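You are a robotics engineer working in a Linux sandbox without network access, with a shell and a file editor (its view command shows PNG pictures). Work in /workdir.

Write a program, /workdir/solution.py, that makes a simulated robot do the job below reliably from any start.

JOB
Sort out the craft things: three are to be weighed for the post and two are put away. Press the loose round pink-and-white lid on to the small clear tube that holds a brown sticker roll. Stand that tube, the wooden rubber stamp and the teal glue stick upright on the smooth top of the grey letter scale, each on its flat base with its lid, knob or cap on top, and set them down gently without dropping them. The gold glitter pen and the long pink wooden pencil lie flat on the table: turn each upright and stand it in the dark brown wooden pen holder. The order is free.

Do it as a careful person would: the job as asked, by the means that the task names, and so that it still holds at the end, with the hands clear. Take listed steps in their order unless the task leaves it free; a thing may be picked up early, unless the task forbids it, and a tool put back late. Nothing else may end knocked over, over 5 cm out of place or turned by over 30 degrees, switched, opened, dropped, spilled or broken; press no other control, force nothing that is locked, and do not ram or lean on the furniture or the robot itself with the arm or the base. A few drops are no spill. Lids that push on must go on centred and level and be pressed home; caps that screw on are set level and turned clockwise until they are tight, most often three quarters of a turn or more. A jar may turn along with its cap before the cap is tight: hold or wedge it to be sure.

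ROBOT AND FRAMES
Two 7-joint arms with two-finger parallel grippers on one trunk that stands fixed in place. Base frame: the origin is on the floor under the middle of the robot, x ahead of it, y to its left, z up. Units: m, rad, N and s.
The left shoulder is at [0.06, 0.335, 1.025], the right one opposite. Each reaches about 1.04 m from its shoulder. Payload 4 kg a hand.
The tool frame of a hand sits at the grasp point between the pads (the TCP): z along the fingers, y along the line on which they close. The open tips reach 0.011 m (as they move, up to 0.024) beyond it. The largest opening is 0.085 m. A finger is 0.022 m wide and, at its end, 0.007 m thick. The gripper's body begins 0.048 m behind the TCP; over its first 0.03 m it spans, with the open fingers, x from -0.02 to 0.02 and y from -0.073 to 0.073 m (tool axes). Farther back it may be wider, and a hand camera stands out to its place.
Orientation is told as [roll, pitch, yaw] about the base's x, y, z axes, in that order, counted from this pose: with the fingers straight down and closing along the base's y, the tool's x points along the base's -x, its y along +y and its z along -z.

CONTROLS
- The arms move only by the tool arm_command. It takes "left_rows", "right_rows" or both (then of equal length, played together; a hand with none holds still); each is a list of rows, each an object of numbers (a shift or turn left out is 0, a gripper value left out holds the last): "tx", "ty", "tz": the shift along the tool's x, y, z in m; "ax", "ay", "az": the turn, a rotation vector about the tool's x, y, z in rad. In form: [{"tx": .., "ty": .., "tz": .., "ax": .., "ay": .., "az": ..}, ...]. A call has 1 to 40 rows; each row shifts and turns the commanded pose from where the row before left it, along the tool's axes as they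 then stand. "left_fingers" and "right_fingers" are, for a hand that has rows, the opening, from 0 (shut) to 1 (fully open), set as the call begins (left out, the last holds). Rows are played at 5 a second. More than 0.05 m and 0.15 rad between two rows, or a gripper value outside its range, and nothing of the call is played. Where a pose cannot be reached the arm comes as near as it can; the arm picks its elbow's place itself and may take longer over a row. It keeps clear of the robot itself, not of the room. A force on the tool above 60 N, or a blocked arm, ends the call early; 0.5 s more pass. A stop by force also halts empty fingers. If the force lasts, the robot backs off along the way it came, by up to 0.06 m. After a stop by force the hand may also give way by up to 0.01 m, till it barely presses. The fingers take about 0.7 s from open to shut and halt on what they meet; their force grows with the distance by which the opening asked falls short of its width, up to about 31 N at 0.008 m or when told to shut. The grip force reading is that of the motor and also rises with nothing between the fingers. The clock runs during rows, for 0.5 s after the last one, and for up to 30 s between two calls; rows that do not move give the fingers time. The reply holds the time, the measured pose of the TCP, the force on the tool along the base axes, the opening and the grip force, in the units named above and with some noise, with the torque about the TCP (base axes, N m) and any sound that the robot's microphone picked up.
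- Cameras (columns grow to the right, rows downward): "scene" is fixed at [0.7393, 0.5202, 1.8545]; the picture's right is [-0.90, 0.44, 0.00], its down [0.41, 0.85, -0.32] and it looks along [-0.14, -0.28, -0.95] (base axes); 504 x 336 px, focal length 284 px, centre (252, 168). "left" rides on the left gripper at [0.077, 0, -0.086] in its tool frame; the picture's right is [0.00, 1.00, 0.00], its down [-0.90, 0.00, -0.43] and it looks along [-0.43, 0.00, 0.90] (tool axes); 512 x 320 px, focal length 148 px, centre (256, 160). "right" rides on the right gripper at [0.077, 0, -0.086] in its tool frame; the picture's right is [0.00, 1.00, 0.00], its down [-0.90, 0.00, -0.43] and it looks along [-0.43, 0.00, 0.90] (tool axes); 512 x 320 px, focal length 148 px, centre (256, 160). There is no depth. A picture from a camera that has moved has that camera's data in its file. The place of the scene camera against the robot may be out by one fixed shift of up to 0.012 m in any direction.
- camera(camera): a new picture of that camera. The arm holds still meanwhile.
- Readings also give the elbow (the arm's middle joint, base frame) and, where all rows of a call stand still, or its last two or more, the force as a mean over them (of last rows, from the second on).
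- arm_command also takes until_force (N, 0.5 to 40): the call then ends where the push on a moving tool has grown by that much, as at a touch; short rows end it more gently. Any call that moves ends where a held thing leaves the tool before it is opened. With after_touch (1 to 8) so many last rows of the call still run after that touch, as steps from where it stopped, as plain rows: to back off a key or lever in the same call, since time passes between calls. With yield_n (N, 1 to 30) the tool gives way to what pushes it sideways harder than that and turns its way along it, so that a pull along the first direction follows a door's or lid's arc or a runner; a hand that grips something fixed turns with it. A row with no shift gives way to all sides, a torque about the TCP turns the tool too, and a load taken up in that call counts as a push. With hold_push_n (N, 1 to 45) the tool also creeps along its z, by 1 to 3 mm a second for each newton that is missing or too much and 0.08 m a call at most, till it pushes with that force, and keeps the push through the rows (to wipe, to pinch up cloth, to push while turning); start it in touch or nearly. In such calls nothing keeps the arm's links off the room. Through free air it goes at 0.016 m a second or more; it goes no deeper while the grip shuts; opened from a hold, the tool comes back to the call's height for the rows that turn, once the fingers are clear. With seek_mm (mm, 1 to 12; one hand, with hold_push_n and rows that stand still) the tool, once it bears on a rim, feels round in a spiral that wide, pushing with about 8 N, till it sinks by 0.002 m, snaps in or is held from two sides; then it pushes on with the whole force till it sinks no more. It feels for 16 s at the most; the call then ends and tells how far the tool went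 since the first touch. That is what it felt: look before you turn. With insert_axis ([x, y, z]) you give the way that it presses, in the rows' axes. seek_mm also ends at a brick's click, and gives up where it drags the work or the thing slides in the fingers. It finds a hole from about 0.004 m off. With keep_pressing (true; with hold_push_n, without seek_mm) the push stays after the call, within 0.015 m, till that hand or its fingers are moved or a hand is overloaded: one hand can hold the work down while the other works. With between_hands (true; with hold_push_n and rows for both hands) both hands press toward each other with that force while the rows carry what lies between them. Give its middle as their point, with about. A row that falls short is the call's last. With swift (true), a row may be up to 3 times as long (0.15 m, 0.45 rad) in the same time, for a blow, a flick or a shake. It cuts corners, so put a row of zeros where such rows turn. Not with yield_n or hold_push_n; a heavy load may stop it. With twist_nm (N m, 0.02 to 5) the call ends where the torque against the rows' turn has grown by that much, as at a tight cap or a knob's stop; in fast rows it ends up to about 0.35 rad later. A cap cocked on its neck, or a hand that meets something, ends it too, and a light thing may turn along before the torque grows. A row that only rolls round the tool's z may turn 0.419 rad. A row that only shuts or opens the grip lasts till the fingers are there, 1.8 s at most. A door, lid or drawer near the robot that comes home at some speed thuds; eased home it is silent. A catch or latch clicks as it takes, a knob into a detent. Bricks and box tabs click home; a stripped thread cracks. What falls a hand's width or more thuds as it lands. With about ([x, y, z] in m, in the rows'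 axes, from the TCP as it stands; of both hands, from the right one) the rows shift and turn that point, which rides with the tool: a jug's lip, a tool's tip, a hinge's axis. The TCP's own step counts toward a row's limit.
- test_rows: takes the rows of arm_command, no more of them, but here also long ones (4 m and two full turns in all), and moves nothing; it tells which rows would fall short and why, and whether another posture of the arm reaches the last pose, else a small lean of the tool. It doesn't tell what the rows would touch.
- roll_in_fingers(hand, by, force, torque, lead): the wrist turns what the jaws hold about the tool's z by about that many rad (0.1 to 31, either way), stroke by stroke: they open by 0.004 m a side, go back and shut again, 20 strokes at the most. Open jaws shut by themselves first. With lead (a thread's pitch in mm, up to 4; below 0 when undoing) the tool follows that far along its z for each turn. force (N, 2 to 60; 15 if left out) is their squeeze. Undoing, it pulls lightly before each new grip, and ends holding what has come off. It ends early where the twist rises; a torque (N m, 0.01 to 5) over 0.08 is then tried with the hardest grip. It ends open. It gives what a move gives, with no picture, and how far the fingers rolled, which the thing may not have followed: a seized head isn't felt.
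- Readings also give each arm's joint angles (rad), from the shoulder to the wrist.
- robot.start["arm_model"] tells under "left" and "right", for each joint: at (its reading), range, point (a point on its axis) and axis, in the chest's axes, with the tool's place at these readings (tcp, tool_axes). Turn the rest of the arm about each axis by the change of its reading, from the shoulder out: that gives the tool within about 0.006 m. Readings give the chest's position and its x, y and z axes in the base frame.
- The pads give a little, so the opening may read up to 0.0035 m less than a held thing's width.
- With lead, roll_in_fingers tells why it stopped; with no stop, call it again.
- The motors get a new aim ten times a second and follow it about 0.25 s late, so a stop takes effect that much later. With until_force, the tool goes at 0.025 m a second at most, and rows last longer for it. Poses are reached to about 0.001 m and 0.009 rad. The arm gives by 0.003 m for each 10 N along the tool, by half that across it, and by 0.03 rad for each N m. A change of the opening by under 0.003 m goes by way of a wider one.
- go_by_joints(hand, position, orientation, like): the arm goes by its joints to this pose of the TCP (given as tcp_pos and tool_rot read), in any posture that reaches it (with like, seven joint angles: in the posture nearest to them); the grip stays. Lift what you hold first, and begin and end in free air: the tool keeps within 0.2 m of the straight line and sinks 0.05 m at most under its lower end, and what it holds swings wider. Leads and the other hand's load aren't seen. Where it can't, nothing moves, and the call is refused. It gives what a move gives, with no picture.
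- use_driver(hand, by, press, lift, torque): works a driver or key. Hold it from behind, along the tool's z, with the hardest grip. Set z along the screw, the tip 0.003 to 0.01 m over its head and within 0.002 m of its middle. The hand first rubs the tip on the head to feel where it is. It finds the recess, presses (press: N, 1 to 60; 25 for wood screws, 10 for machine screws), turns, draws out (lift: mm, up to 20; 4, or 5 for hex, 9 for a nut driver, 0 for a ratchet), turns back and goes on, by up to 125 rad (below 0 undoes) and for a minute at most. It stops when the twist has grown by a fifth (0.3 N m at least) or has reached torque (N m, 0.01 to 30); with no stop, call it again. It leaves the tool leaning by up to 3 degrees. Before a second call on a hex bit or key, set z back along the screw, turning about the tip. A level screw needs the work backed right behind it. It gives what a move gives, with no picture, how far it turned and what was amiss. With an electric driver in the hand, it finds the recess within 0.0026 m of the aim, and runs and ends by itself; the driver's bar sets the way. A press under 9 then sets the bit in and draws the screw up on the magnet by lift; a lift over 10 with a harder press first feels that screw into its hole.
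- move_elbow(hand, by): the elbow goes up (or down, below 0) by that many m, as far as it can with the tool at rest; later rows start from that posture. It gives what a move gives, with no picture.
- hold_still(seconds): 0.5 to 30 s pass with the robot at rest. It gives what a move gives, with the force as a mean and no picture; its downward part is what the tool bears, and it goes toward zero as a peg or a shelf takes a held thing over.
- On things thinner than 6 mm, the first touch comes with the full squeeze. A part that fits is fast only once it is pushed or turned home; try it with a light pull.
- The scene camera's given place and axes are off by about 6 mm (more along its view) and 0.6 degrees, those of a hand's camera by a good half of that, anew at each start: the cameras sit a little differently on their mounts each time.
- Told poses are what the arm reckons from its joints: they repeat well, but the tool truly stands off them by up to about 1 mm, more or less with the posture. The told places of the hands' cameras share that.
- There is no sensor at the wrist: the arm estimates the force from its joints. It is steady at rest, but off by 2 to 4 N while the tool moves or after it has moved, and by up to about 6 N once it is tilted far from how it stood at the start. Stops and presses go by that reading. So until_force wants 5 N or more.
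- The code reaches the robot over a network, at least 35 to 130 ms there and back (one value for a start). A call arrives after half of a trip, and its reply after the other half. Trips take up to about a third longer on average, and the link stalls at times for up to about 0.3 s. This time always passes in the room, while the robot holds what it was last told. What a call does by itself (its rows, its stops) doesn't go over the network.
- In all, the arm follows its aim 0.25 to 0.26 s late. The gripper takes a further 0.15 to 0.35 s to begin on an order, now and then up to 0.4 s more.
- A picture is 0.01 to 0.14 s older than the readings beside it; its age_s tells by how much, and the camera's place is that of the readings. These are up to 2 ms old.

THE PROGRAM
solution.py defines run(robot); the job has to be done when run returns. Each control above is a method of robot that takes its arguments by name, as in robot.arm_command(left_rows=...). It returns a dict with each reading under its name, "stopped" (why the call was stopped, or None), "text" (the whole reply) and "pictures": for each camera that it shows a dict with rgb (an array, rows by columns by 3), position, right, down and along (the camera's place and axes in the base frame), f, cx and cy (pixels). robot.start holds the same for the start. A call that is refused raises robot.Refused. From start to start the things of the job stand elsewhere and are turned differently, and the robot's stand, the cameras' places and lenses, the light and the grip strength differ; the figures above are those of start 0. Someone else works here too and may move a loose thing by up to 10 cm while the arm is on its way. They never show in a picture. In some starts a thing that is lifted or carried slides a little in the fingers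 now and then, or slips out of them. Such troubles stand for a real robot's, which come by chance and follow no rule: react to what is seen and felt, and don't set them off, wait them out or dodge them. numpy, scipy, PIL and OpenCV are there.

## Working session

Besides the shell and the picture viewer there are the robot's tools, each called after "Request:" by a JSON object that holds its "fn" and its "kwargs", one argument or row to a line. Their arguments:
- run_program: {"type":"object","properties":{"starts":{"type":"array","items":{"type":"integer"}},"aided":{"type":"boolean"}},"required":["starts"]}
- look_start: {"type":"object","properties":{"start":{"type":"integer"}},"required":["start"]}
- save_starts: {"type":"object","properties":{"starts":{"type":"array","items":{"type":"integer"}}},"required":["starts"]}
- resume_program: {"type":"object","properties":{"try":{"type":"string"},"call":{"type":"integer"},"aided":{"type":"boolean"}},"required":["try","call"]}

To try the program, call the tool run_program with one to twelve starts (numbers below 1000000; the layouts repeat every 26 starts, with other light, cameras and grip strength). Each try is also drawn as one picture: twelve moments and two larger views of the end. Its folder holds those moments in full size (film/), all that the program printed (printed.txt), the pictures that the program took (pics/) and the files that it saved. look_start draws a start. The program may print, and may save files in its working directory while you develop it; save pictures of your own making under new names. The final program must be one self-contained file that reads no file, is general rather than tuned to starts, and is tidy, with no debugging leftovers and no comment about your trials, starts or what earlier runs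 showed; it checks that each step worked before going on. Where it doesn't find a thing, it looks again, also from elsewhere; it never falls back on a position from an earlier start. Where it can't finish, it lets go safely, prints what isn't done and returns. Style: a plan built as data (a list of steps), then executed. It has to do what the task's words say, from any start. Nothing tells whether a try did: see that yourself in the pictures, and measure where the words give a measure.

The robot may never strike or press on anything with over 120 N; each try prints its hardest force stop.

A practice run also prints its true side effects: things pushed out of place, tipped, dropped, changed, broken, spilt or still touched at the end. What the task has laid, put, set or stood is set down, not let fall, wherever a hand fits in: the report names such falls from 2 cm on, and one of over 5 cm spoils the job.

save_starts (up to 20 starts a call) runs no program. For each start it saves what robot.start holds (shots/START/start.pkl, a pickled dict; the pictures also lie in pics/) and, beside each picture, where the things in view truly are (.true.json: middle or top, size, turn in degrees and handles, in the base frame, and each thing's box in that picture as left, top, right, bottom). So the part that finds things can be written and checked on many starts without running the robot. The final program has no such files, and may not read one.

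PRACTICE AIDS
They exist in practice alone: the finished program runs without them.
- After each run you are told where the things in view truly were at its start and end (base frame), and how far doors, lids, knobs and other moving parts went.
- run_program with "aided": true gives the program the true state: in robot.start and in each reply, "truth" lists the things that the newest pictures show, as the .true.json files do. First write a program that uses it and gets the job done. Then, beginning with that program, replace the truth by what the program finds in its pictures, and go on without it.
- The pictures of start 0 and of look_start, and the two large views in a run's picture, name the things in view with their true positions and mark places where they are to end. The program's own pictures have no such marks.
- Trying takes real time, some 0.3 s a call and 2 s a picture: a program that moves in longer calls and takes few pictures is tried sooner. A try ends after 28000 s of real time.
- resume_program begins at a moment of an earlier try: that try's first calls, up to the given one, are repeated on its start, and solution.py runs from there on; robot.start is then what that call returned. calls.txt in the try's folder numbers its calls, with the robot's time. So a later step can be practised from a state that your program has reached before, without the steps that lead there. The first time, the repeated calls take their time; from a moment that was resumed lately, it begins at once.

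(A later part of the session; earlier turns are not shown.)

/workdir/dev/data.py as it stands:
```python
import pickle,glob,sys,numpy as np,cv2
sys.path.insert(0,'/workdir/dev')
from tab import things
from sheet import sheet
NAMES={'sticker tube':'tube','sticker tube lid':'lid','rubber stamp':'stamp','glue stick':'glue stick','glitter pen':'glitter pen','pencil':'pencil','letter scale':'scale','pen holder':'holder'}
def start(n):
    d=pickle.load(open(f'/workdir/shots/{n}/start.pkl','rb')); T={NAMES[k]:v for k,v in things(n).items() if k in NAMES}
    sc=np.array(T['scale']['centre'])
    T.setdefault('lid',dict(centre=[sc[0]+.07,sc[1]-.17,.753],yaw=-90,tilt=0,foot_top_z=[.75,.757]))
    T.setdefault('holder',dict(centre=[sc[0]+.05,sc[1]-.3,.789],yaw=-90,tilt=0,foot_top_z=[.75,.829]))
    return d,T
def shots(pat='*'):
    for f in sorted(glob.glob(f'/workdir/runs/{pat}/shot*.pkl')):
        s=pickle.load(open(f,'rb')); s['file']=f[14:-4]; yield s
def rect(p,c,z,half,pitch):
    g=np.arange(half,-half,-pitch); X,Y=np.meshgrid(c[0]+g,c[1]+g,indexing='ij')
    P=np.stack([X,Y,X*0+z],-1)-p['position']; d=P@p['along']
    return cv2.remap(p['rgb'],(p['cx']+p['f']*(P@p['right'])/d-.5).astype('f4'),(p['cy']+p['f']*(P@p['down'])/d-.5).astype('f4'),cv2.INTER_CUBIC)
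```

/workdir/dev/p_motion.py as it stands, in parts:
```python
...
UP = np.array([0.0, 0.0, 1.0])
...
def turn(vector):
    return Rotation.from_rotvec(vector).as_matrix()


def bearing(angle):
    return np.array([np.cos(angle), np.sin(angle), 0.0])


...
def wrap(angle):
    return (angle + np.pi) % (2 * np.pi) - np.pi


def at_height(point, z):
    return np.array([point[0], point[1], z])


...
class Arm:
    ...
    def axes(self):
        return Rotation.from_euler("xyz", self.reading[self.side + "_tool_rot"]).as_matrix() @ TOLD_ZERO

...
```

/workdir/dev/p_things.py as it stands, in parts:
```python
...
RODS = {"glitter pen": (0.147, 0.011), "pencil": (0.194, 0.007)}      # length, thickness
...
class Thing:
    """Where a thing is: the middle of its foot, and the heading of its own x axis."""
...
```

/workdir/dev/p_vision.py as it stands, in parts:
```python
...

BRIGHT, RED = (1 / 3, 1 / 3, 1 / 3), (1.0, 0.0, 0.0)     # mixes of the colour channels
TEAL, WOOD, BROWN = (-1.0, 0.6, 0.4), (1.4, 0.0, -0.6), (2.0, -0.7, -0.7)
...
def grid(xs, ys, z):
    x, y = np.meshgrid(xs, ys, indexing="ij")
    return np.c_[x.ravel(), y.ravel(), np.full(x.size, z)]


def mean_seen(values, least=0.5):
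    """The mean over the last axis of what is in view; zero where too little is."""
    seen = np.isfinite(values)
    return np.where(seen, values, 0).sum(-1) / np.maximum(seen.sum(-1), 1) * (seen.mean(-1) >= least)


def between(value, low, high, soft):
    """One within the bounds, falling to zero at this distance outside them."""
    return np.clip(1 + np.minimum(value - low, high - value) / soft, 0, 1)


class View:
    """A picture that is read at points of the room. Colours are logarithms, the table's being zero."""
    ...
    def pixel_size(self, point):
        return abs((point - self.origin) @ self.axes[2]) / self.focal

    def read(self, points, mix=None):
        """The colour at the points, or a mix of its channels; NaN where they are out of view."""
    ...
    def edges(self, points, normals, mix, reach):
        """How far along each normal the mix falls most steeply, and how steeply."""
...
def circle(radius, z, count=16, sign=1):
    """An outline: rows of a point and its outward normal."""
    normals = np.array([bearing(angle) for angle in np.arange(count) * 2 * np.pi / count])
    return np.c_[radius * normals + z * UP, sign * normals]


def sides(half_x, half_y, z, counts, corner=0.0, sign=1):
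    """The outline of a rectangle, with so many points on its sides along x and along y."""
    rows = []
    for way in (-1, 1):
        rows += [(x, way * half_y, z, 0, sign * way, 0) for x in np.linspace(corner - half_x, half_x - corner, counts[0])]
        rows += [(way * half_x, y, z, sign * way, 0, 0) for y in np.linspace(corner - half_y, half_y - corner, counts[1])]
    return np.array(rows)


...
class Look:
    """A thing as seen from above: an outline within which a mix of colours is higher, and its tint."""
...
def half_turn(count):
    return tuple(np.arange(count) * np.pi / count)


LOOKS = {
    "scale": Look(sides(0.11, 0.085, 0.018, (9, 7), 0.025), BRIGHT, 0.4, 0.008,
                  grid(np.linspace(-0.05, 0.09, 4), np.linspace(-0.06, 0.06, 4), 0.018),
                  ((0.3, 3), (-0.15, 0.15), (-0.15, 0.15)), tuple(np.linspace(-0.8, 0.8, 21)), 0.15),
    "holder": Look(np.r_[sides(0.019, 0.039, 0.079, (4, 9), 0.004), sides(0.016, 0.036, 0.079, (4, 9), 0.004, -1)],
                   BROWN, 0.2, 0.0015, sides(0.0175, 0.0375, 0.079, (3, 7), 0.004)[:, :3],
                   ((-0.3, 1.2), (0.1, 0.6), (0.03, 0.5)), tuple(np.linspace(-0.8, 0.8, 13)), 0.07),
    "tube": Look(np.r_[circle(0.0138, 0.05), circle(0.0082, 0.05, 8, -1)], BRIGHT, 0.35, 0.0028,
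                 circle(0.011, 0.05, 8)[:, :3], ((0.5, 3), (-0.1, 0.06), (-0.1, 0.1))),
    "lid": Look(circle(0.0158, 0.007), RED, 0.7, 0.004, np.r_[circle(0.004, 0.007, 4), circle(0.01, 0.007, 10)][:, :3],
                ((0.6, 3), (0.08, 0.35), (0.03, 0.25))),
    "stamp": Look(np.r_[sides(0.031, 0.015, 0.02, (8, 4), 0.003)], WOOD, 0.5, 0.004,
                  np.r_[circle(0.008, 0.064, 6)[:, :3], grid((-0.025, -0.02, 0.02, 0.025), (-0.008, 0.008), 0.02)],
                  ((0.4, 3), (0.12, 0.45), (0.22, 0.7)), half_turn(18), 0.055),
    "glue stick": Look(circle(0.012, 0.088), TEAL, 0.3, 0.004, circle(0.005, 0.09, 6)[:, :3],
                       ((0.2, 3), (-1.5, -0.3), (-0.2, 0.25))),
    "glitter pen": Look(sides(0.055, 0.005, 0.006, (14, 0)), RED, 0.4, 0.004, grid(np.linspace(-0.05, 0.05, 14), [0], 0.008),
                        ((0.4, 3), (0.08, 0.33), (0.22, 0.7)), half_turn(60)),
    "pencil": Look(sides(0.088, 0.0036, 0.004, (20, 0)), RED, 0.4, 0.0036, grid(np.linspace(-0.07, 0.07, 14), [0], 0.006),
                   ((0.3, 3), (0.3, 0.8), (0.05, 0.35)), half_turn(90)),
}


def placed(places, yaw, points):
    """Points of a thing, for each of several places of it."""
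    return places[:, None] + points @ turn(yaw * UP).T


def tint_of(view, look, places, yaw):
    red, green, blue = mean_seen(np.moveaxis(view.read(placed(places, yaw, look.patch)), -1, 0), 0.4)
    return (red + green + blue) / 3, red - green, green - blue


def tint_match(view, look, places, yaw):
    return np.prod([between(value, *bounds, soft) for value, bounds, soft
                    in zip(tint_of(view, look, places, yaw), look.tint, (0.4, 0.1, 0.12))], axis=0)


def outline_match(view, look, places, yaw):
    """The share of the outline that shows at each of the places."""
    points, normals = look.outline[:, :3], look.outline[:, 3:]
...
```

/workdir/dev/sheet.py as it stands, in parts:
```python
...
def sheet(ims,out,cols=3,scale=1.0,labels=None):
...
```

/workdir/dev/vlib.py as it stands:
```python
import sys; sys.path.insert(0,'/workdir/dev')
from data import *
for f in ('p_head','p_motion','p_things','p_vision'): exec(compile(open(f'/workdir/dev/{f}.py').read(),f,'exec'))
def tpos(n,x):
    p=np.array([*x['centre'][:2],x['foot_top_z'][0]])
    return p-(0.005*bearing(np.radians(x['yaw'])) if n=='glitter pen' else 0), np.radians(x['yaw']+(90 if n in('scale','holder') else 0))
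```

View /workdir/dev/v.png

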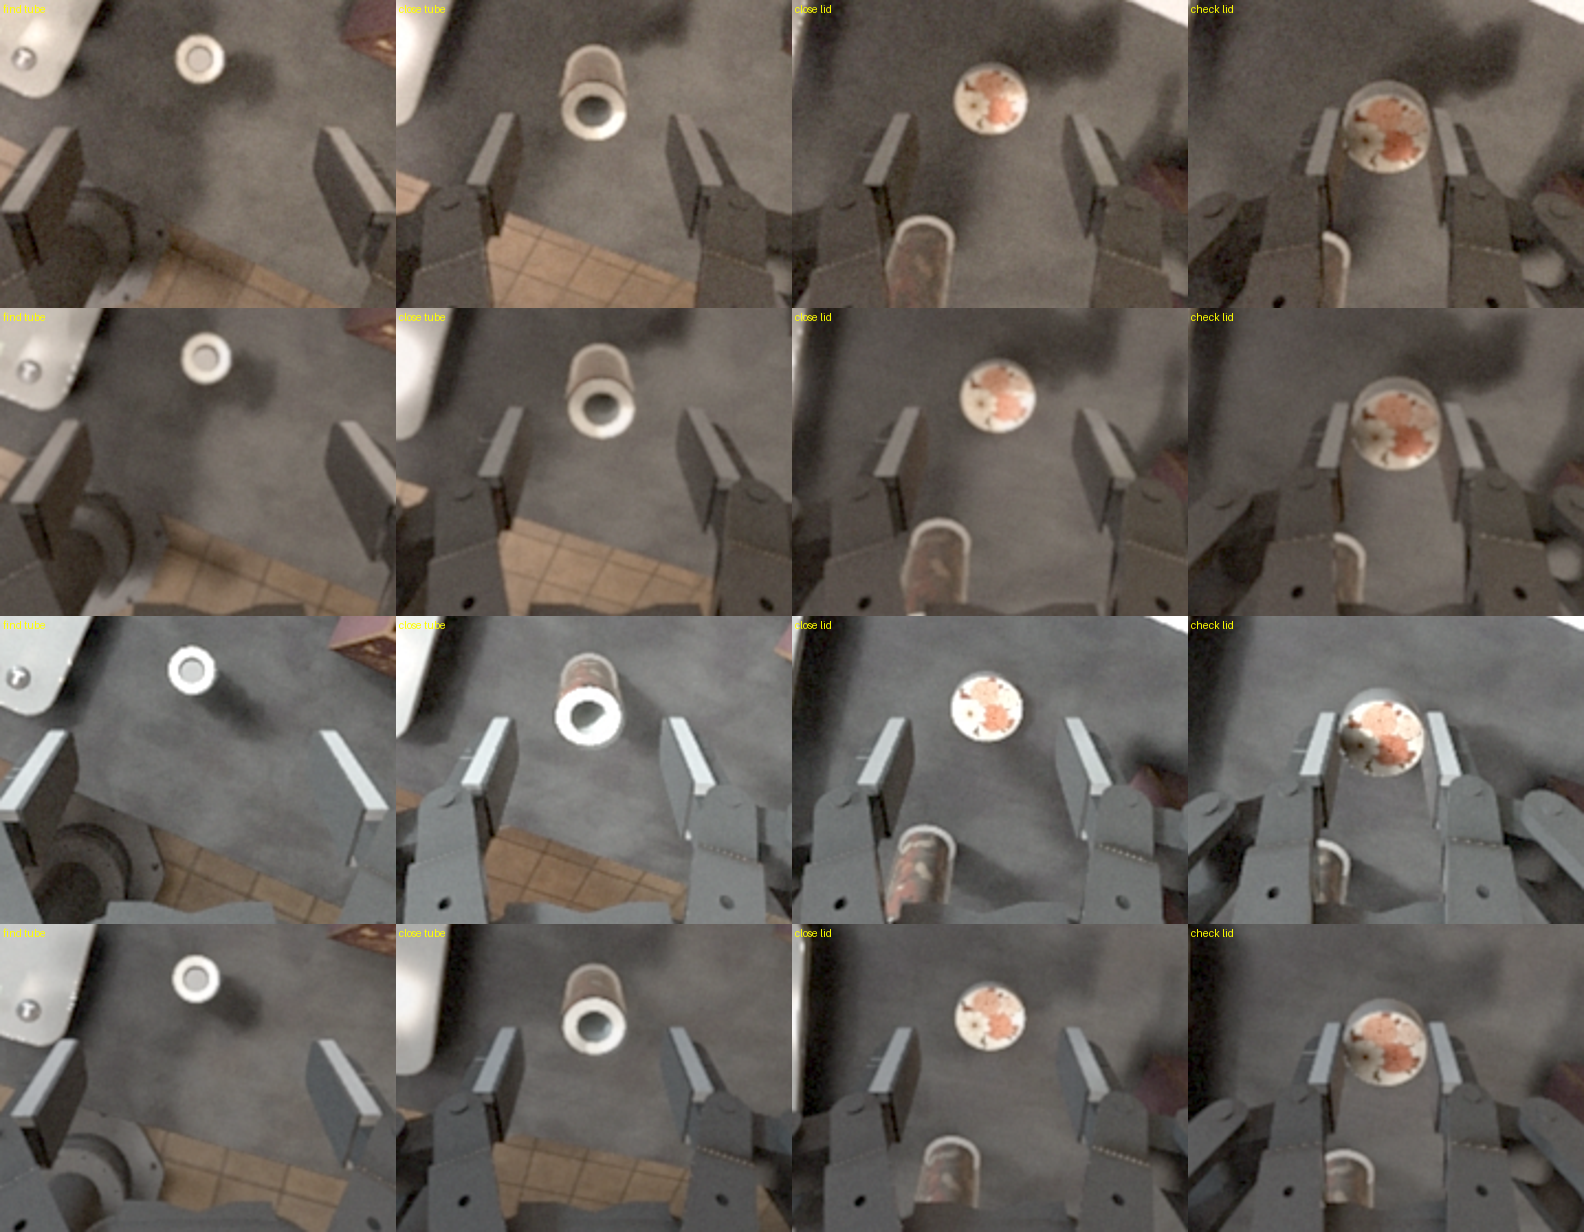

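```bash
cd /workdir/dev; export OMP_NUM_THREADS=1 OPENBLAS_NUM_THREADS=1; cat > t6.py <<'E'
from vlib import *
ims=[];lab=[]
def strip(pic,p,y,z,L=0.11,W=0.016,pitch=0.0005):
    s,t=np.meshgrid(np.arange(-L,L,pitch),np.arange(-W,W,pitch))
    P=p+s[...,None]*bearing(y)+t[...,None]*bearing(y+np.pi/2)+z*UP-pic['position']; d=P@pic['along']
    return cv2.remap(pic['rgb'],(pic['cx']+pic['f']*(P@pic['right'])/d-.5).astype('f4'),(pic['cy']+pic['f']*(P@pic['down'])/d-.5).astype('f4'),cv2.INTER_CUBIC)
for n in RODS:
  for s in shots('0*'):
    if s['name']==n and s['tag']=='find':
        p,y=tpos(n,s['truth'][n]); ims.append(strip(s['pic'],p,y,RODS[n][1]/2)); lab.append(s['file'])
sheet(ims,'v.png',3,1.2,lab)
E
python t6.py
```

```text
(no output)
```

View /workdir/dev/v.png

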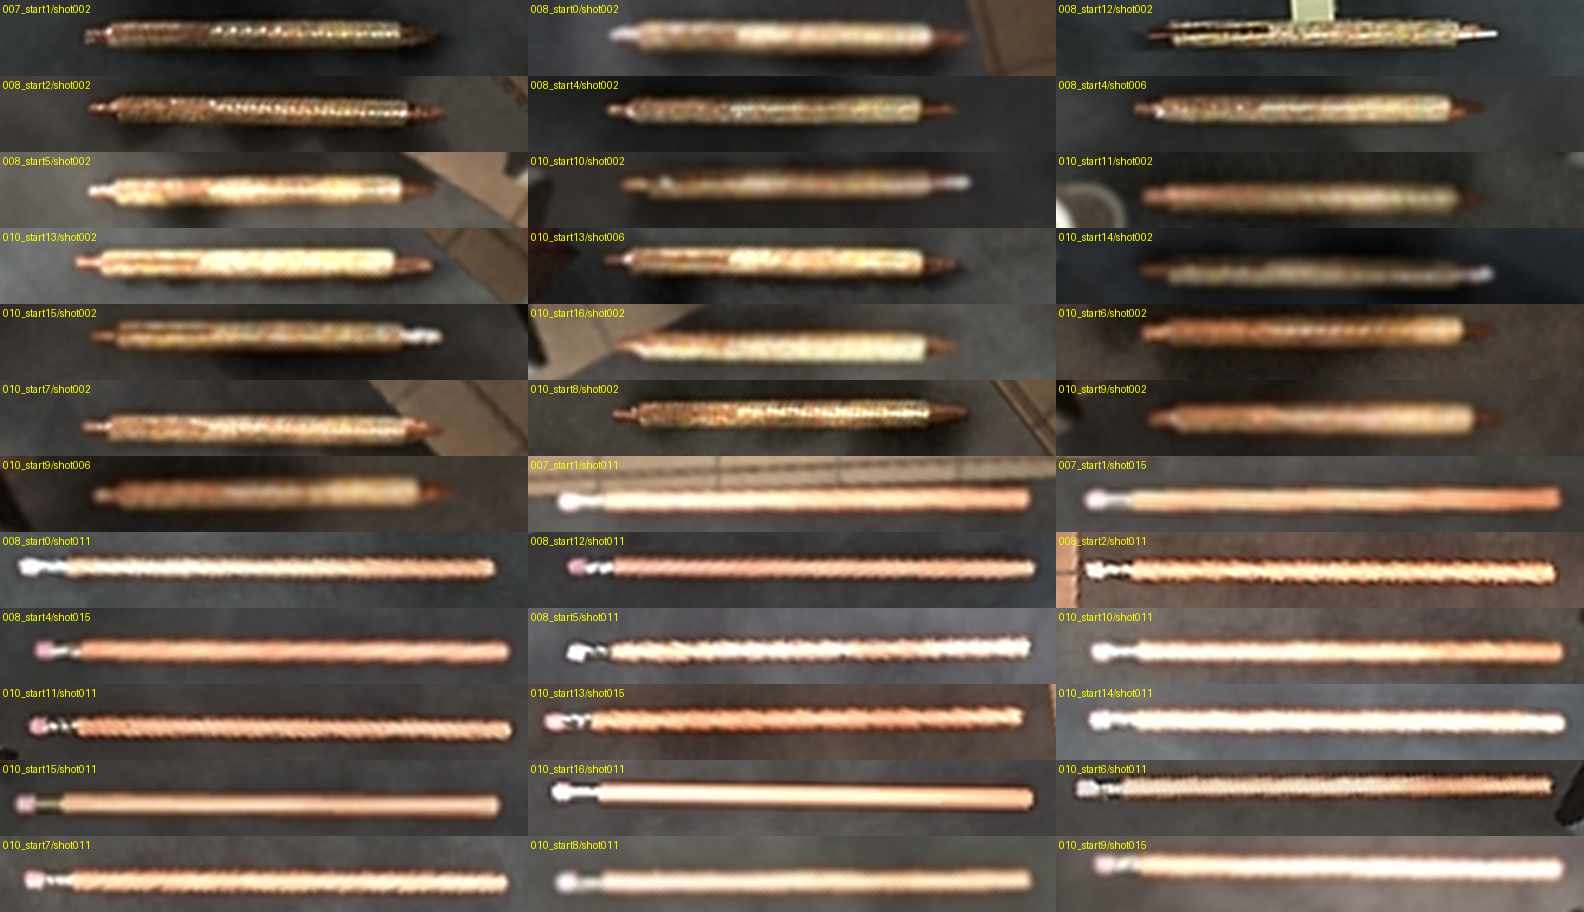

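```bash
cd /workdir/dev; export OMP_NUM_THREADS=1 OPENBLAS_NUM_THREADS=1; python - <<'E'
s=open('p_vision.py').read()
a=s.index("LOOKS = {")
s=s[:a]+'''LOOKS = {
    "scale": Look(sides(0.11, 0.085, 0.018, (13, 11), 0.025), BRIGHT, 0.4, 0.008,
                  grid(np.linspace(-0.05, 0.09, 4), np.linspace(-0.06, 0.06, 4), 0.018),
                  ((0.4, 3), (-0.12, 0.08), (-0.1, 0.1)), tuple(np.linspace(-0.8, 0.8, 21)), 0.15),
    "holder": Look(np.r_[sides(0.019, 0.039, 0.079, (4, 9), 0.004), sides(0.016, 0.036, 0.079, (4, 9), 0.004, -1)],
                   BROWN, 0.2, 0.0015, sides(0.0175, 0.0375, 0.079, (3, 7), 0.004)[:, :3],
                   ((-0.3, 0.5), (0.13, 0.45), (0.06, 0.3)), tuple(np.linspace(-0.8, 0.8, 13)), 0.07),
    "tube": Look(np.r_[circle(0.0138, 0.05, 20), circle(0.0082, 0.05, 8, -1)], BRIGHT, 0.35, 0.0028,
                 disc(0.011, 0.05), ((0.6, 3), (-0.1, 0.06), (-0.1, 0.08))),
    "lid": Look(circle(0.0158, 0.007, 24), RED, 0.6, 0.003, disc(0.011, 0.007), ((0.4, 3), (0.12, 0.4), (0.05, 0.26))),
    "stamp": Look(sides(0.031, 0.015, 0.02, (8, 4), 0.003), WOOD, 0.5, 0.004,
                  np.r_[disc(0.008, 0.064), grid((-0.025, -0.02, 0.02, 0.025), (-0.008, 0.008), 0.02)],
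                  ((0.3, 3), (0.1, 0.4), (0.22, 0.6)), half_turn(18), 0.055),
    "glue stick": Look(circle(0.012, 0.088), TEAL, 0.3, 0.004, disc(0.006, 0.09), ((-0.3, 3), (-1.5, -0.25), (-0.2, 0.2))),
    "glitter pen": Look(sides(0.055, 0.005, 0.006, (14, 0)), RED, 0.4, 0.004, grid(np.linspace(-0.05, 0.05, 14), [0], 0.008),
                        ((0.3, 3), (0.0, 0.33), (0.1, 0.5)), half_turn(60)),
    "pencil": Look(sides(0.088, 0.0036, 0.004, (20, 0)), RED, 0.4, 0.0036, grid(np.linspace(-0.07, 0.07, 14), [0], 0.006),
                   ((0.4, 3), (-0.15, 0.6), (-0.05, 0.3)), half_turn(90)),
}


def placed(places, yaw, points):
    """Points of a thing, for each of several places of it."""
    return places[:, None] + points @ turn(yaw * UP).T


def tint_of(view, look, places, yaw):
    red, green, blue = mean_seen(np.moveaxis(view.read(placed(places, yaw, look.patch)), -1, 0), 0.4)
    return (red + green + blue) / 3, red - green, green - blue


def tint_match(view, look, places, yaw):
    return np.prod([between(value, *bounds, soft) for value, bounds, soft
                    in zip(tint_of(view, look, places, yaw), look.tint, (0.4, 0.1, 0.12))], axis=0)


def outline_match(view, look, places, yaw):
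    """The share of the outline that shows at each of the places."""
    points, normals = look.outline[:, :3], look.outline[:, 3:]
    outside = max(0.003, 1.5 * view.pixel_size(places.mean(0)))
    step = (view.read(placed(places, yaw, points - look.inside * normals), look.mix)
            - view.read(placed(places, yaw, points + outside * normals), look.mix))
    return mean_seen(np.clip(step / look.contrast, -0.5, 1) + 0.02 * step, 0.4)


def on_bare_table(view, look, places):
    around = view.read(placed(places, 0, circle(look.room, 0, 20)[:, :3]))
    red, green, blue = np.moveaxis(around, -1, 0)
    bare = (green < 0.6) & (np.abs(red - green) < 0.12) & (np.abs(green - blue) < 0.12)
    return mean_seen(np.where(np.isfinite(red), bare, np.nan), 0.25) > 0.25


def rough_matches(view, look, places, yaws, count=4):
    """The best separate matches among the places, as (place, yaw)."""
    scores, turned = np.zeros(len(places)), np.zeros(len(places))
    for yaw in yaws:
        match = tint_match(view, look, places, yaw)
        rows = np.flatnonzero(match > 0.3)
        if len(rows):
            match = outline_match(view, look, places[rows], yaw) * (0.5 + 0.5 * match[rows])
            better = match > scores[rows]
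            scores[rows[better]], turned[rows[better]] = match[better], yaw
    for _ in range(count):
        best = scores.argmax()
        if scores[best] > 0.25:
            yield places[best], turned[best]
        scores = scores * (np.linalg.norm(places - places[best], axis=1) > look.room)


def snap_to_edges(view, look, place, yaw):
    """Shifts and turns an outline till it lies on the edges in the picture."""
    pixel = view.pixel_size(place + look.outline[0, 2] * UP)
    for reach in (max(0.003, 1.5 * pixel), 1.5 * pixel, 1.2 * pixel):
        points, normals = (look.outline[:, k:k + 3] @ turn(yaw * UP).T for k in (0, 3))
        offsets, strength = view.edges(place + points, normals, look.mix, reach + 0.001)
        trust = np.minimum(strength / (np.percentile(strength, 60) + 1e-6), 1).clip(0)
        effect = np.c_[normals[:, :2], np.cross(points, normals)[:, 2] / look.room, np.ones(len(points))]
        change = np.zeros(4)
        for _ in range(5):
            weight = trust / (1 + ((offsets - effect @ change) / (0.6 * pixel)) ** 2)
            change = np.linalg.solve(effect.T * weight @ effect + 0.02 * np.eye(4), effect.T * weight @ offsets)
        place, yaw = place + [*change[:2], 0], yaw + change[2] / look.room
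    return place, yaw


def ridge(view, points, across):
    """How plainly a thin thing stands out at the points from what lies to both sides: 0 to 1."""
    middle = np.stack([view.read(points + share * across) for share in (-0.2, 0, 0.2)])
    apart = [np.linalg.norm(middle - view.read(points + side * across), axis=-1) for side in (-1, 1)]
    return np.clip(np.minimum(*apart).mean(0) / 0.5, 0, 1)


def fit_rod(view, name, place, yaw):
    """Finds the ends of a rod along its line; gives how well its length fits, its place and yaw."""
    length, width = RODS[name]
    steps = np.arange(-0.2, 0.2, 0.001)
    across = (width / 2 + max(0.003, 1.5 * view.pixel_size(place))) * bearing(yaw + np.pi / 2)
    shows = ridge(view, place + width / 2 * UP + steps[:, None] * bearing(yaw), across)
    middles = steps[np.abs(steps) < 0.06]
    beyond = np.abs(steps - middles[:, None]) - length / 2
    gain = (beyond < 0) @ np.nan_to_num(shows - 0.4) - np.abs(middles)
    middle = middles[gain > gain.max() - 0.3].mean()
    beyond = np.abs(steps - middle) - length / 2
    overrun = max(mean_seen(shows[(beyond > 0.004) & (beyond < 0.02) & (way * (steps - middle) > 0)]) for way in (-1, 1))
    place = place + middle * bearing(yaw)
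    barrel = place + 0.7 * width * UP + np.outer(np.linspace(0.022, 0.052, 16), bearing(yaw))
    halves = [mean_seen(view.read(points, GOLD)) for points in (barrel, 2 * at_height(place, barrel[0, 2]) - barrel)]
    if DEBUG is not None: DEBUG.append((halves[0] - halves[1], mean_seen(shows[beyond < 0], 0.3), overrun))
    if name == "glitter pen" and halves[1] > halves[0]:         # the clip darkens the button's half
        yaw += np.pi
    return mean_seen(shows[beyond < 0], 0.3) ** 2 * min(1.5 - overrun, 1), place, yaw


DEBUG = None


def matches(view, name, near, radius, yaws=None):
    """Places of a thing within the radius, on the level of near, as (score, thing), the best first."""
    look = LOOKS[name]
    pitch = np.clip(view.pixel_size(near), 0.002, 0.003) * (2 if name == "scale" else 1)
    steps = np.arange(-radius, radius + pitch / 2, pitch)
    places = near + grid(steps, steps, 0)
    places = places[(np.linalg.norm(places - near, axis=1) <= radius) & (0.4 < places[:, 0]) & (places[:, 0] < 0.98)]
    if radius > 0.03 and len(places):
        if name != "holder":
            places = places[view.read(places + look.patch[0, 2] * UP, look.mix) > 0.1]
        places = places[on_bare_table(view, look, places)] if len(places) else places
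    found = []
    for place, yaw in rough_matches(view, look, places, yaws or look.yaws) if len(places) else ():
        place, yaw = snap_to_edges(view, look, place, yaw)
        fit = 1.0
        if name in RODS:
            fit, place, yaw = fit_rod(view, name, place, yaw)
            place, yaw = snap_to_edges(view, look, place, yaw)
        score = fit * outline_match(view, look, place[None], yaw) * tint_match(view, look, place[None], yaw)
        found.append((float(score[0]), Thing(name, place, yaw)))
    return sorted(found, key=lambda item: -item[0])
'''
s=s.replace('''def sides(half_x''','''def disc(radius, z):
    return np.r_[circle(0.4 * radius, z, 4), circle(radius, z, 10)][:, :3]


def sides(half_x''')
s=s.replace("BRIGHT, RED = (1 / 3, 1 / 3, 1 / 3), (1.0, 0.0, 0.0) ","BRIGHT, RED, GOLD = (1 / 3, 1 / 3, 1 / 3), (1.0, 0.0, 0.0), (-1.0, 2.0, -0.4) ")
open('p_vision.py','w').write(s)
E
cat > t7.py <<'E'
# hand pictures: target + neighbours
from vlib import *
import collections,time,vlib
np.set_printoptions(linewidth=200,suppress=True)
res=collections.defaultdict(list); tm=collections.Counter(); rng=np.random.default_rng(0)
rows=[]
for s in shots(sys.argv[1]):
    if s['tag'] in('find','close') and s.get('reading'):
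        v=View(s['pic'],gap=s['reading'][s['cam']+'_finger_gap']); T=s['truth']
        for n in ([s['name']] if s['tag']=='close' else LOOKS):
            if len(sys.argv)>2 and n not in sys.argv[2:]: continue
            x=T[n]; p,y=tpos(n,x); look=n
            if n=='tube' and T['lid']['centre'][2]>0.79: look='lid'; p,y=tpos('lid',T['lid'])
            elif p[2]>0.752 or x['tilt']>5: continue
            if T['tube']['centre'][2]>0.79 and n=='tube': continue
            d=np.linalg.norm((p-v.origin)[:2])
            if d>0.25: continue
            key=(n if look==n else 'closed',s['tag'] if n==s['name'] else 'nb')
            t=time.time(); vlib.DEBUG=[]
            c=matches(v,look,p+np.r_[rng.uniform(-.005,.005,2),0],0.015 if s['tag']=='close' else 0.13); tm[key]+=time.time()-t
            good=[x for x in c if np.linalg.norm(x[1].place-p)<0.015]; bad=[x for x in c if np.linalg.norm(x[1].place-p)>=0.015]
            g=good[0][0] if good else 0; b=bad[0][0] if bad else 0
            e=(good[0][1].place-p) if good else np.full(3,np.nan); dy=np.degrees(wrap(good[0][1].yaw-y)) if good else np.nan
            rows.append(dict(run=s['file'].split('/')[0],file=s['file'],cam=s['cam'],key=key,g=g,b=b,e=e,dy=dy,axes=v.axes,rel=p-v.origin,yaw=y,dbg=vlib.DEBUG))
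            res[key].append([g,b,*(v.axes[:2]@e*1000),dy])
            if key[1]!='nb' and (g<0.6 or b>0.4) or b>max(g,0.4): print(s['file'],key,round(g,2),round(b,2),(bad[0][1].place-p)[:2].round(3) if bad else '')
for k in sorted(res):
    r=np.array(res[k]); print(k,len(r),'t',round(tm[k]/len(r),2),'g',np.percentile(r[:,0],[0,10,50]).round(2),'b',r[:,1].max().round(2),'err',np.nanmax(abs(r[:,2:4]),0).round(1))
pickle.dump(rows,open('rows.pkl','wb'))
E
timeout 550 python t7.py '0*'
```

```text
008_start0/shot011 ('pencil', 'find') 1.02 0.45 [-0.004  0.019]
008_start12/shot001 ('tube', 'nb') 0 0.43 [-0.037  0.115]
008_start12/shot002 ('glitter pen', 'find') 0.81 0.42 [ 0.003 -0.016]
008_start12/shot011 ('pencil', 'find') 1.03 0.47 [-0.013  0.017]
008_start12/shot021 ('lid', 'find') 1.03 0.6 [-0.093  0.001]
008_start2/shot011 ('glue stick', 'nb') 0 0.91 [-0.017  0.007]
008_start2/shot011 ('pencil', 'find') 1.02 0.42 [-0.019  0.   ]
008_start2/shot019 ('tube', 'find') 0.88 0.41 [ 0.08 -0.  ]
008_start2/shot021 ('lid', 'find') 1.03 0.47 [-0.099 -0.001]
008_start2/shot029 ('closed', 'close') 0.46 0 
008_start2/shot036 ('scale', 'nb') 0 0.44 [0.039 0.005]
008_start4/shot001 ('tube', 'nb') 0.0 0.41 [-0.045  0.103]
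008_start4/shot003 ('glitter pen', 'close') 0.0 0 
008_start4/shot025 ('holder', 'nb') 0 0.67 [-0.015 -0.023]
008_start4/shot025 ('tube', 'nb') 0 0.61 [0.016 0.   ]
008_start4/shot025 ('lid', 'find') 1.03 0.46 [-0.101  0.   ]
008_start4/shot031 ('glue stick', 'nb') 0.65 0.84 [-0.008 -0.033]
008_start5/shot011 ('glue stick', 'nb') 0.56 0.82 [-0.002  0.034]
008_start5/shot011 ('pencil', 'find') 1.02 0.49 [-0.02   0.001]
008_start5/shot019 ('tube', 'find') 0.95 0.6 [ 0.08 -0.  ]
008_start5/shot021 ('holder', 'nb') 0 0.48 [-0.009 -0.023]
008_start5/shot027 ('glue stick', 'nb') 0.63 0.83 [ 0.002 -0.036]
008_start5/shot029 ('closed', 'close') 0.57 0 
010_start10/shot001 ('tube', 'nb') 0.0 0.44 [-0.033  0.11 ]
010_start10/shot002 ('glitter pen', 'find') 1.03 0.51 [-0.005 -0.016]
010_start10/shot010 ('tube', 'nb') 0.0 0.48 [-0.033  0.11 ]
010_start10/shot011 ('glue stick', 'nb') 0.6 0.82 [-0.006  0.024]
010_start10/shot011 ('pencil', 'find') 1.02 0.5 [-0.003 -0.034]
010_start10/shot021 ('tube', 'nb') 0 0.73 [0.024 0.001]
010_start11/shot003 ('glitter pen', 'close') 0 0.88 [0.002 0.018]
010_start11/shot011 ('glue stick', 'nb') 0.56 0.83 [-0.01  0.02]
010_start11/shot011 ('pencil', 'find') 1.02 0.51 [-0.006 -0.024]
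010_start11/shot021 ('holder', 'nb') 0 0.65 [-0.002 -0.037]
010_start11/shot021 ('tube', 'nb') 0 0.64 [0.024 0.   ]
010_start13/shot001 ('tube', 'nb') 0 0.56 [ 0.097 -0.018]
010_start13/shot003 ('glitter pen', 'close') 0 0.36 [0.042 0.049]
010_start13/shot005 ('holder', 'find') 0.81 0.56 [-0.025 -0.065]
010_start13/shot005 ('tube', 'nb') 0 0.61 [ 0.097 -0.019]
010_start13/shot006 ('glitter pen', 'find') 0.97 0.41 [-0.021 -0.019]
010_start13/shot014 ('tube', 'nb') 0 0.79 [ 0.097 -0.018]
010_start13/shot025 ('holder', 'nb') 0.38 0.5 [ 0.041 -0.077]
010_start13/shot025 ('tube', 'nb') 0 0.48 [0.02  0.003]
010_start13/shot025 ('lid', 'find') 1.02 0.44 [-0.097  0.004]
010_start13/shot039 ('glue stick', 'nb') 0 0.63 [ 0.002 -0.021]
010_start13/shot040 ('glue stick', 'nb') 0 0.84 [0.006 0.018]
010_start13/shot047 ('glue stick', 'nb') 0 0.59 [ 0.002 -0.021]
010_start14/shot021 ('holder', 'nb') 0 0.76 [-0.006 -0.047]
010_start14/shot021 ('lid', 'find') 1.02 0.61 [-0.098 -0.001]
010_start14/shot027 ('closed', 'nb') 0 0.58 [-0.009  0.112]
010_start14/shot027 ('glue stick', 'nb') 0 0.71 [ 0.004 -0.018]
010_start14/shot044 ('glue stick', 'find') 0.55 0 
010_start15/shot001 ('tube', 'nb') 0.0 0.53 [ 0.097 -0.022]
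010_start15/shot010 ('tube', 'nb') 0.0 0.51 [ 0.097 -0.023]
010_start15/shot011 ('pencil', 'find') 1.02 0.45 [-0.    -0.018]
010_start15/shot019 ('holder', 'nb') 0.54 0.54 [ 0.058 -0.038]
010_start15/shot019 ('tube', 'find') 1.02 0.42 [0.082 0.001]
010_start15/shot021 ('holder', 'nb') 0.0 0.44 [ 0.035 -0.05 ]
010_start15/shot021 ('lid', 'find') 1.02 0.44 [-0.093  0.002]
010_start15/shot028 ('holder', 'nb') 0.51 0.53 [ 0.058 -0.038]
010_start16/shot001 ('holder', 'find') 0.57 0 
010_start16/shot002 ('glitter pen', 'find') 0.89 0.57 [-0.013  0.029]
010_start16/shot011 ('pencil', 'find') 1.02 0.43 [-0.007  0.015]
010_start16/shot019 ('tube', 'find') 0.97 0.45 [0.08  0.002]
010_start16/shot021 ('holder', 'nb') 0 0.51 [ 0.029 -0.04 ]
010_start16/shot021 ('lid', 'find') 1.03 0.48 [-0.093  0.002]
010_start6/shot011 ('pencil', 'find') 1.02 0.46 [-0.014 -0.034]
010_start6/shot019 ('tube', 'find') 0.88 0.8 [ 0.078 -0.003]
010_start6/shot021 ('holder', 'nb') 0.33 0.68 [ 0.023 -0.063]
010_start6/shot021 ('tube', 'nb') 0 0.54 [ 0.015 -0.003]
010_start6/shot029 ('closed', 'close') 0.33 0 
010_start6/shot036 ('glue stick', 'nb') 0.6 0.78 [-0.021 -0.011]
010_start7/shot001 ('holder', 'find') 0.84 0.52 [-0.113  0.036]
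010_start7/shot001 ('glitter pen', 'nb') 0.89 0.99 [0.028 0.025]
010_start7/shot011 ('pencil', 'find') 1.02 0.46 [0.011 0.011]
010_start7/shot019 ('tube', 'find') 1.02 0.41 [ 0.087 -0.002]
010_start7/shot021 ('holder', 'nb') 0 0.72 [-0.003 -0.042]
010_start7/shot021 ('tube', 'nb') 0 0.74 [ 0.022 -0.003]
010_start7/shot027 ('glue stick', 'nb') 0.58 0.76 [ 0.016 -0.024]
010_start8/shot001 ('tube', 'nb') 0 0.53 [ 0.096 -0.021]
010_start8/shot002 ('holder', 'nb') 0.47 0.51 [ 0.064 -0.047]
010_start8/shot019 ('tube', 'find') 0.96 0.52 [0.081 0.002]
010_start8/shot021 ('holder', 'nb') 0 0.6 [-0.01  -0.025]
010_start8/shot021 ('tube', 'nb') 0 0.58 [0.02  0.001]
010_start8/shot027 ('glue stick', 'nb') 0.59 0.79 [ 0.007 -0.033]
010_start8/shot029 ('closed', 'close') 0.56 0 
010_start8/shot036 ('glue stick', 'nb') 0 0.81 [-0.009 -0.014]
010_start9/shot001 ('holder', 'find') 0.84 0.43 [-0.084  0.042]
010_start9/shot003 ('glitter pen', 'close') 0 0.0 [-0.003  0.015]
010_start9/shot006 ('holder', 'nb') 0.37 0.56 [ 0.065 -0.026]
010_start9/shot023 ('tube', 'find') 0.95 0.58 [ 0.085 -0.003]
010_start9/shot025 ('holder', 'nb') 0 0.45 [ 0.045 -0.094]
010_start9/shot025 ('tube', 'nb') 0 0.67 [ 0.021 -0.002]
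010_start9/shot031 ('glue stick', 'nb') 0 0.86 [-0.004 -0.015]
010_start9/shot039 ('glue stick', 'nb') 0 0.85 [-0.009 -0.015]
010_start9/shot040 ('glue stick', 'nb') 0.71 0.85 [-0.008  0.035]
010_start9/shot047 ('glue stick', 'nb') 0 0.84 [-0.008 -0.015]
('closed', 'close') 14 t 0.0 g [0.33 0.49 0.95] b 0.0 err [3.5 4.7]
('closed', 'find') 14 t 0.01 g [1.02 1.02 1.03] b 0.28 err [3.7 5.1]
('closed', 'nb') 14 t 0.0 g [0. 0. 0.] b 0.58 err [nan nan]
('glitter pen', 'close') 18 t 0.02 g [0.   0.   0.94] b 0.88 err [5.3 9.7]
('glitter pen', 'find') 18 t 0.2 g [0.72 0.87 1.  ] b 0.57 err [6.1 5.5]
('glitter pen', 'nb') 17 t 0.09 g [0.   0.   0.97] b 0.99 err [5.5 9.5]
('glue stick', 'close') 14 t 0.0 g [0.87 0.91 0.96] b 0.0 err [4.8 3.9]
('glue stick', 'find') 14 t 0.0 g [0.55 0.69 0.91] b 0.0 err [4.7 4.1]
('glue stick', 'nb') 44 t 0.0 g [0. 0. 0.] b 0.91 err [11.6 11. ]
('holder', 'find') 33 t 0.26 g [0.57 0.63 0.76] b 0.56 err [4.3 5. ]
('holder', 'nb') 60 t 0.26 g [0.   0.   0.49] b 0.76 err [10.6 13.6]
('lid', 'close') 14 t 0.0 g [0.99 1.   1.02] b 0.0 err [3.  4.3]
('lid', 'find') 14 t 0.01 g [1.02 1.02 1.02] b 0.61 err [3.7 4.9]
('lid', 'nb') 55 t 0.01 g [0.54 0.88 1.02] b 0.6 err [5.3 5.7]
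('pencil', 'close') 15 t 0.03 g [0.67 0.73 1.  ] b 0.0 err [6.1 8.3]
('pencil', 'find') 15 t 0.7 g [1.01 1.02 1.02] b 0.51 err [5.  3.8]
('scale', 'find') 42 t 0.13 g [1.02 1.02 1.02] b 0.0 err [4.9 4.7]
('scale', 'nb') 57 t 0.13 g [0.   0.92 1.02] b 0.44 err [7.  7.8]
('stamp', 'close') 14 t 0.01 g [0.83 0.84 0.85] b 0.0 err [4.4 5. ]
('stamp', 'find') 14 t 0.09 g [0.85 0.93 0.95] b 0.39 err [4.7 4.3]
('stamp', 'nb') 23 t 0.09 g [0.   0.   0.77] b 0.47 err [10.1  7.9]
('tube', 'close') 15 t 0.0 g [0.6  0.97 1.02] b 0.0 err [3.1 4.5]
('tube', 'find') 15 t 0.01 g [0.88 0.91 0.99] b 0.8 err [3.6 4.6]
('tube', 'nb') 56 t 0.01 g [0.   0.   1.02] b 0.79 err [6.  6.6]/workdir/dev/t7.py:28: RuntimeWarning: All-NaN slice encountered
  r=np.array(res[k]); print(k,len(r),'t',round(tm[k]/len(r),2),'g',np.percentile(r[:,0],[0,10,50]).round(2),'b',r[:,1].max().round(2),'err',np.nanmax(abs(r[:,2:4]),0).round(1))
```

```bash
cd /workdir/dev; export OMP_NUM_THREADS=1 OPENBLAS_NUM_THREADS=1; cat > t8.py <<'E'
from vlib import *
S=list(shots('010_start6'))
ims=[];lab=[]
for k in (5,6,7,9,15,18,25,32,34,42,49,50):
    s=S[k]; a=s['pic']['rgb'].copy()
    if k in (5,32):
        v=View(s['pic'],gap=s['reading'][s['cam']+'_finger_gap']); m=np.isnan(v.colour[...,0]).astype('u1'); e=cv2.morphologyEx(m,cv2.MORPH_GRADIENT,np.ones((2,2)))>0; a[e]=(0,255,0)
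    ims.append(a); lab.append(f"{s['tag']} {s['name']}")
sheet(ims,'v.png',3,1.0,lab)
E
python t8.py
```

```text
(no output)
```

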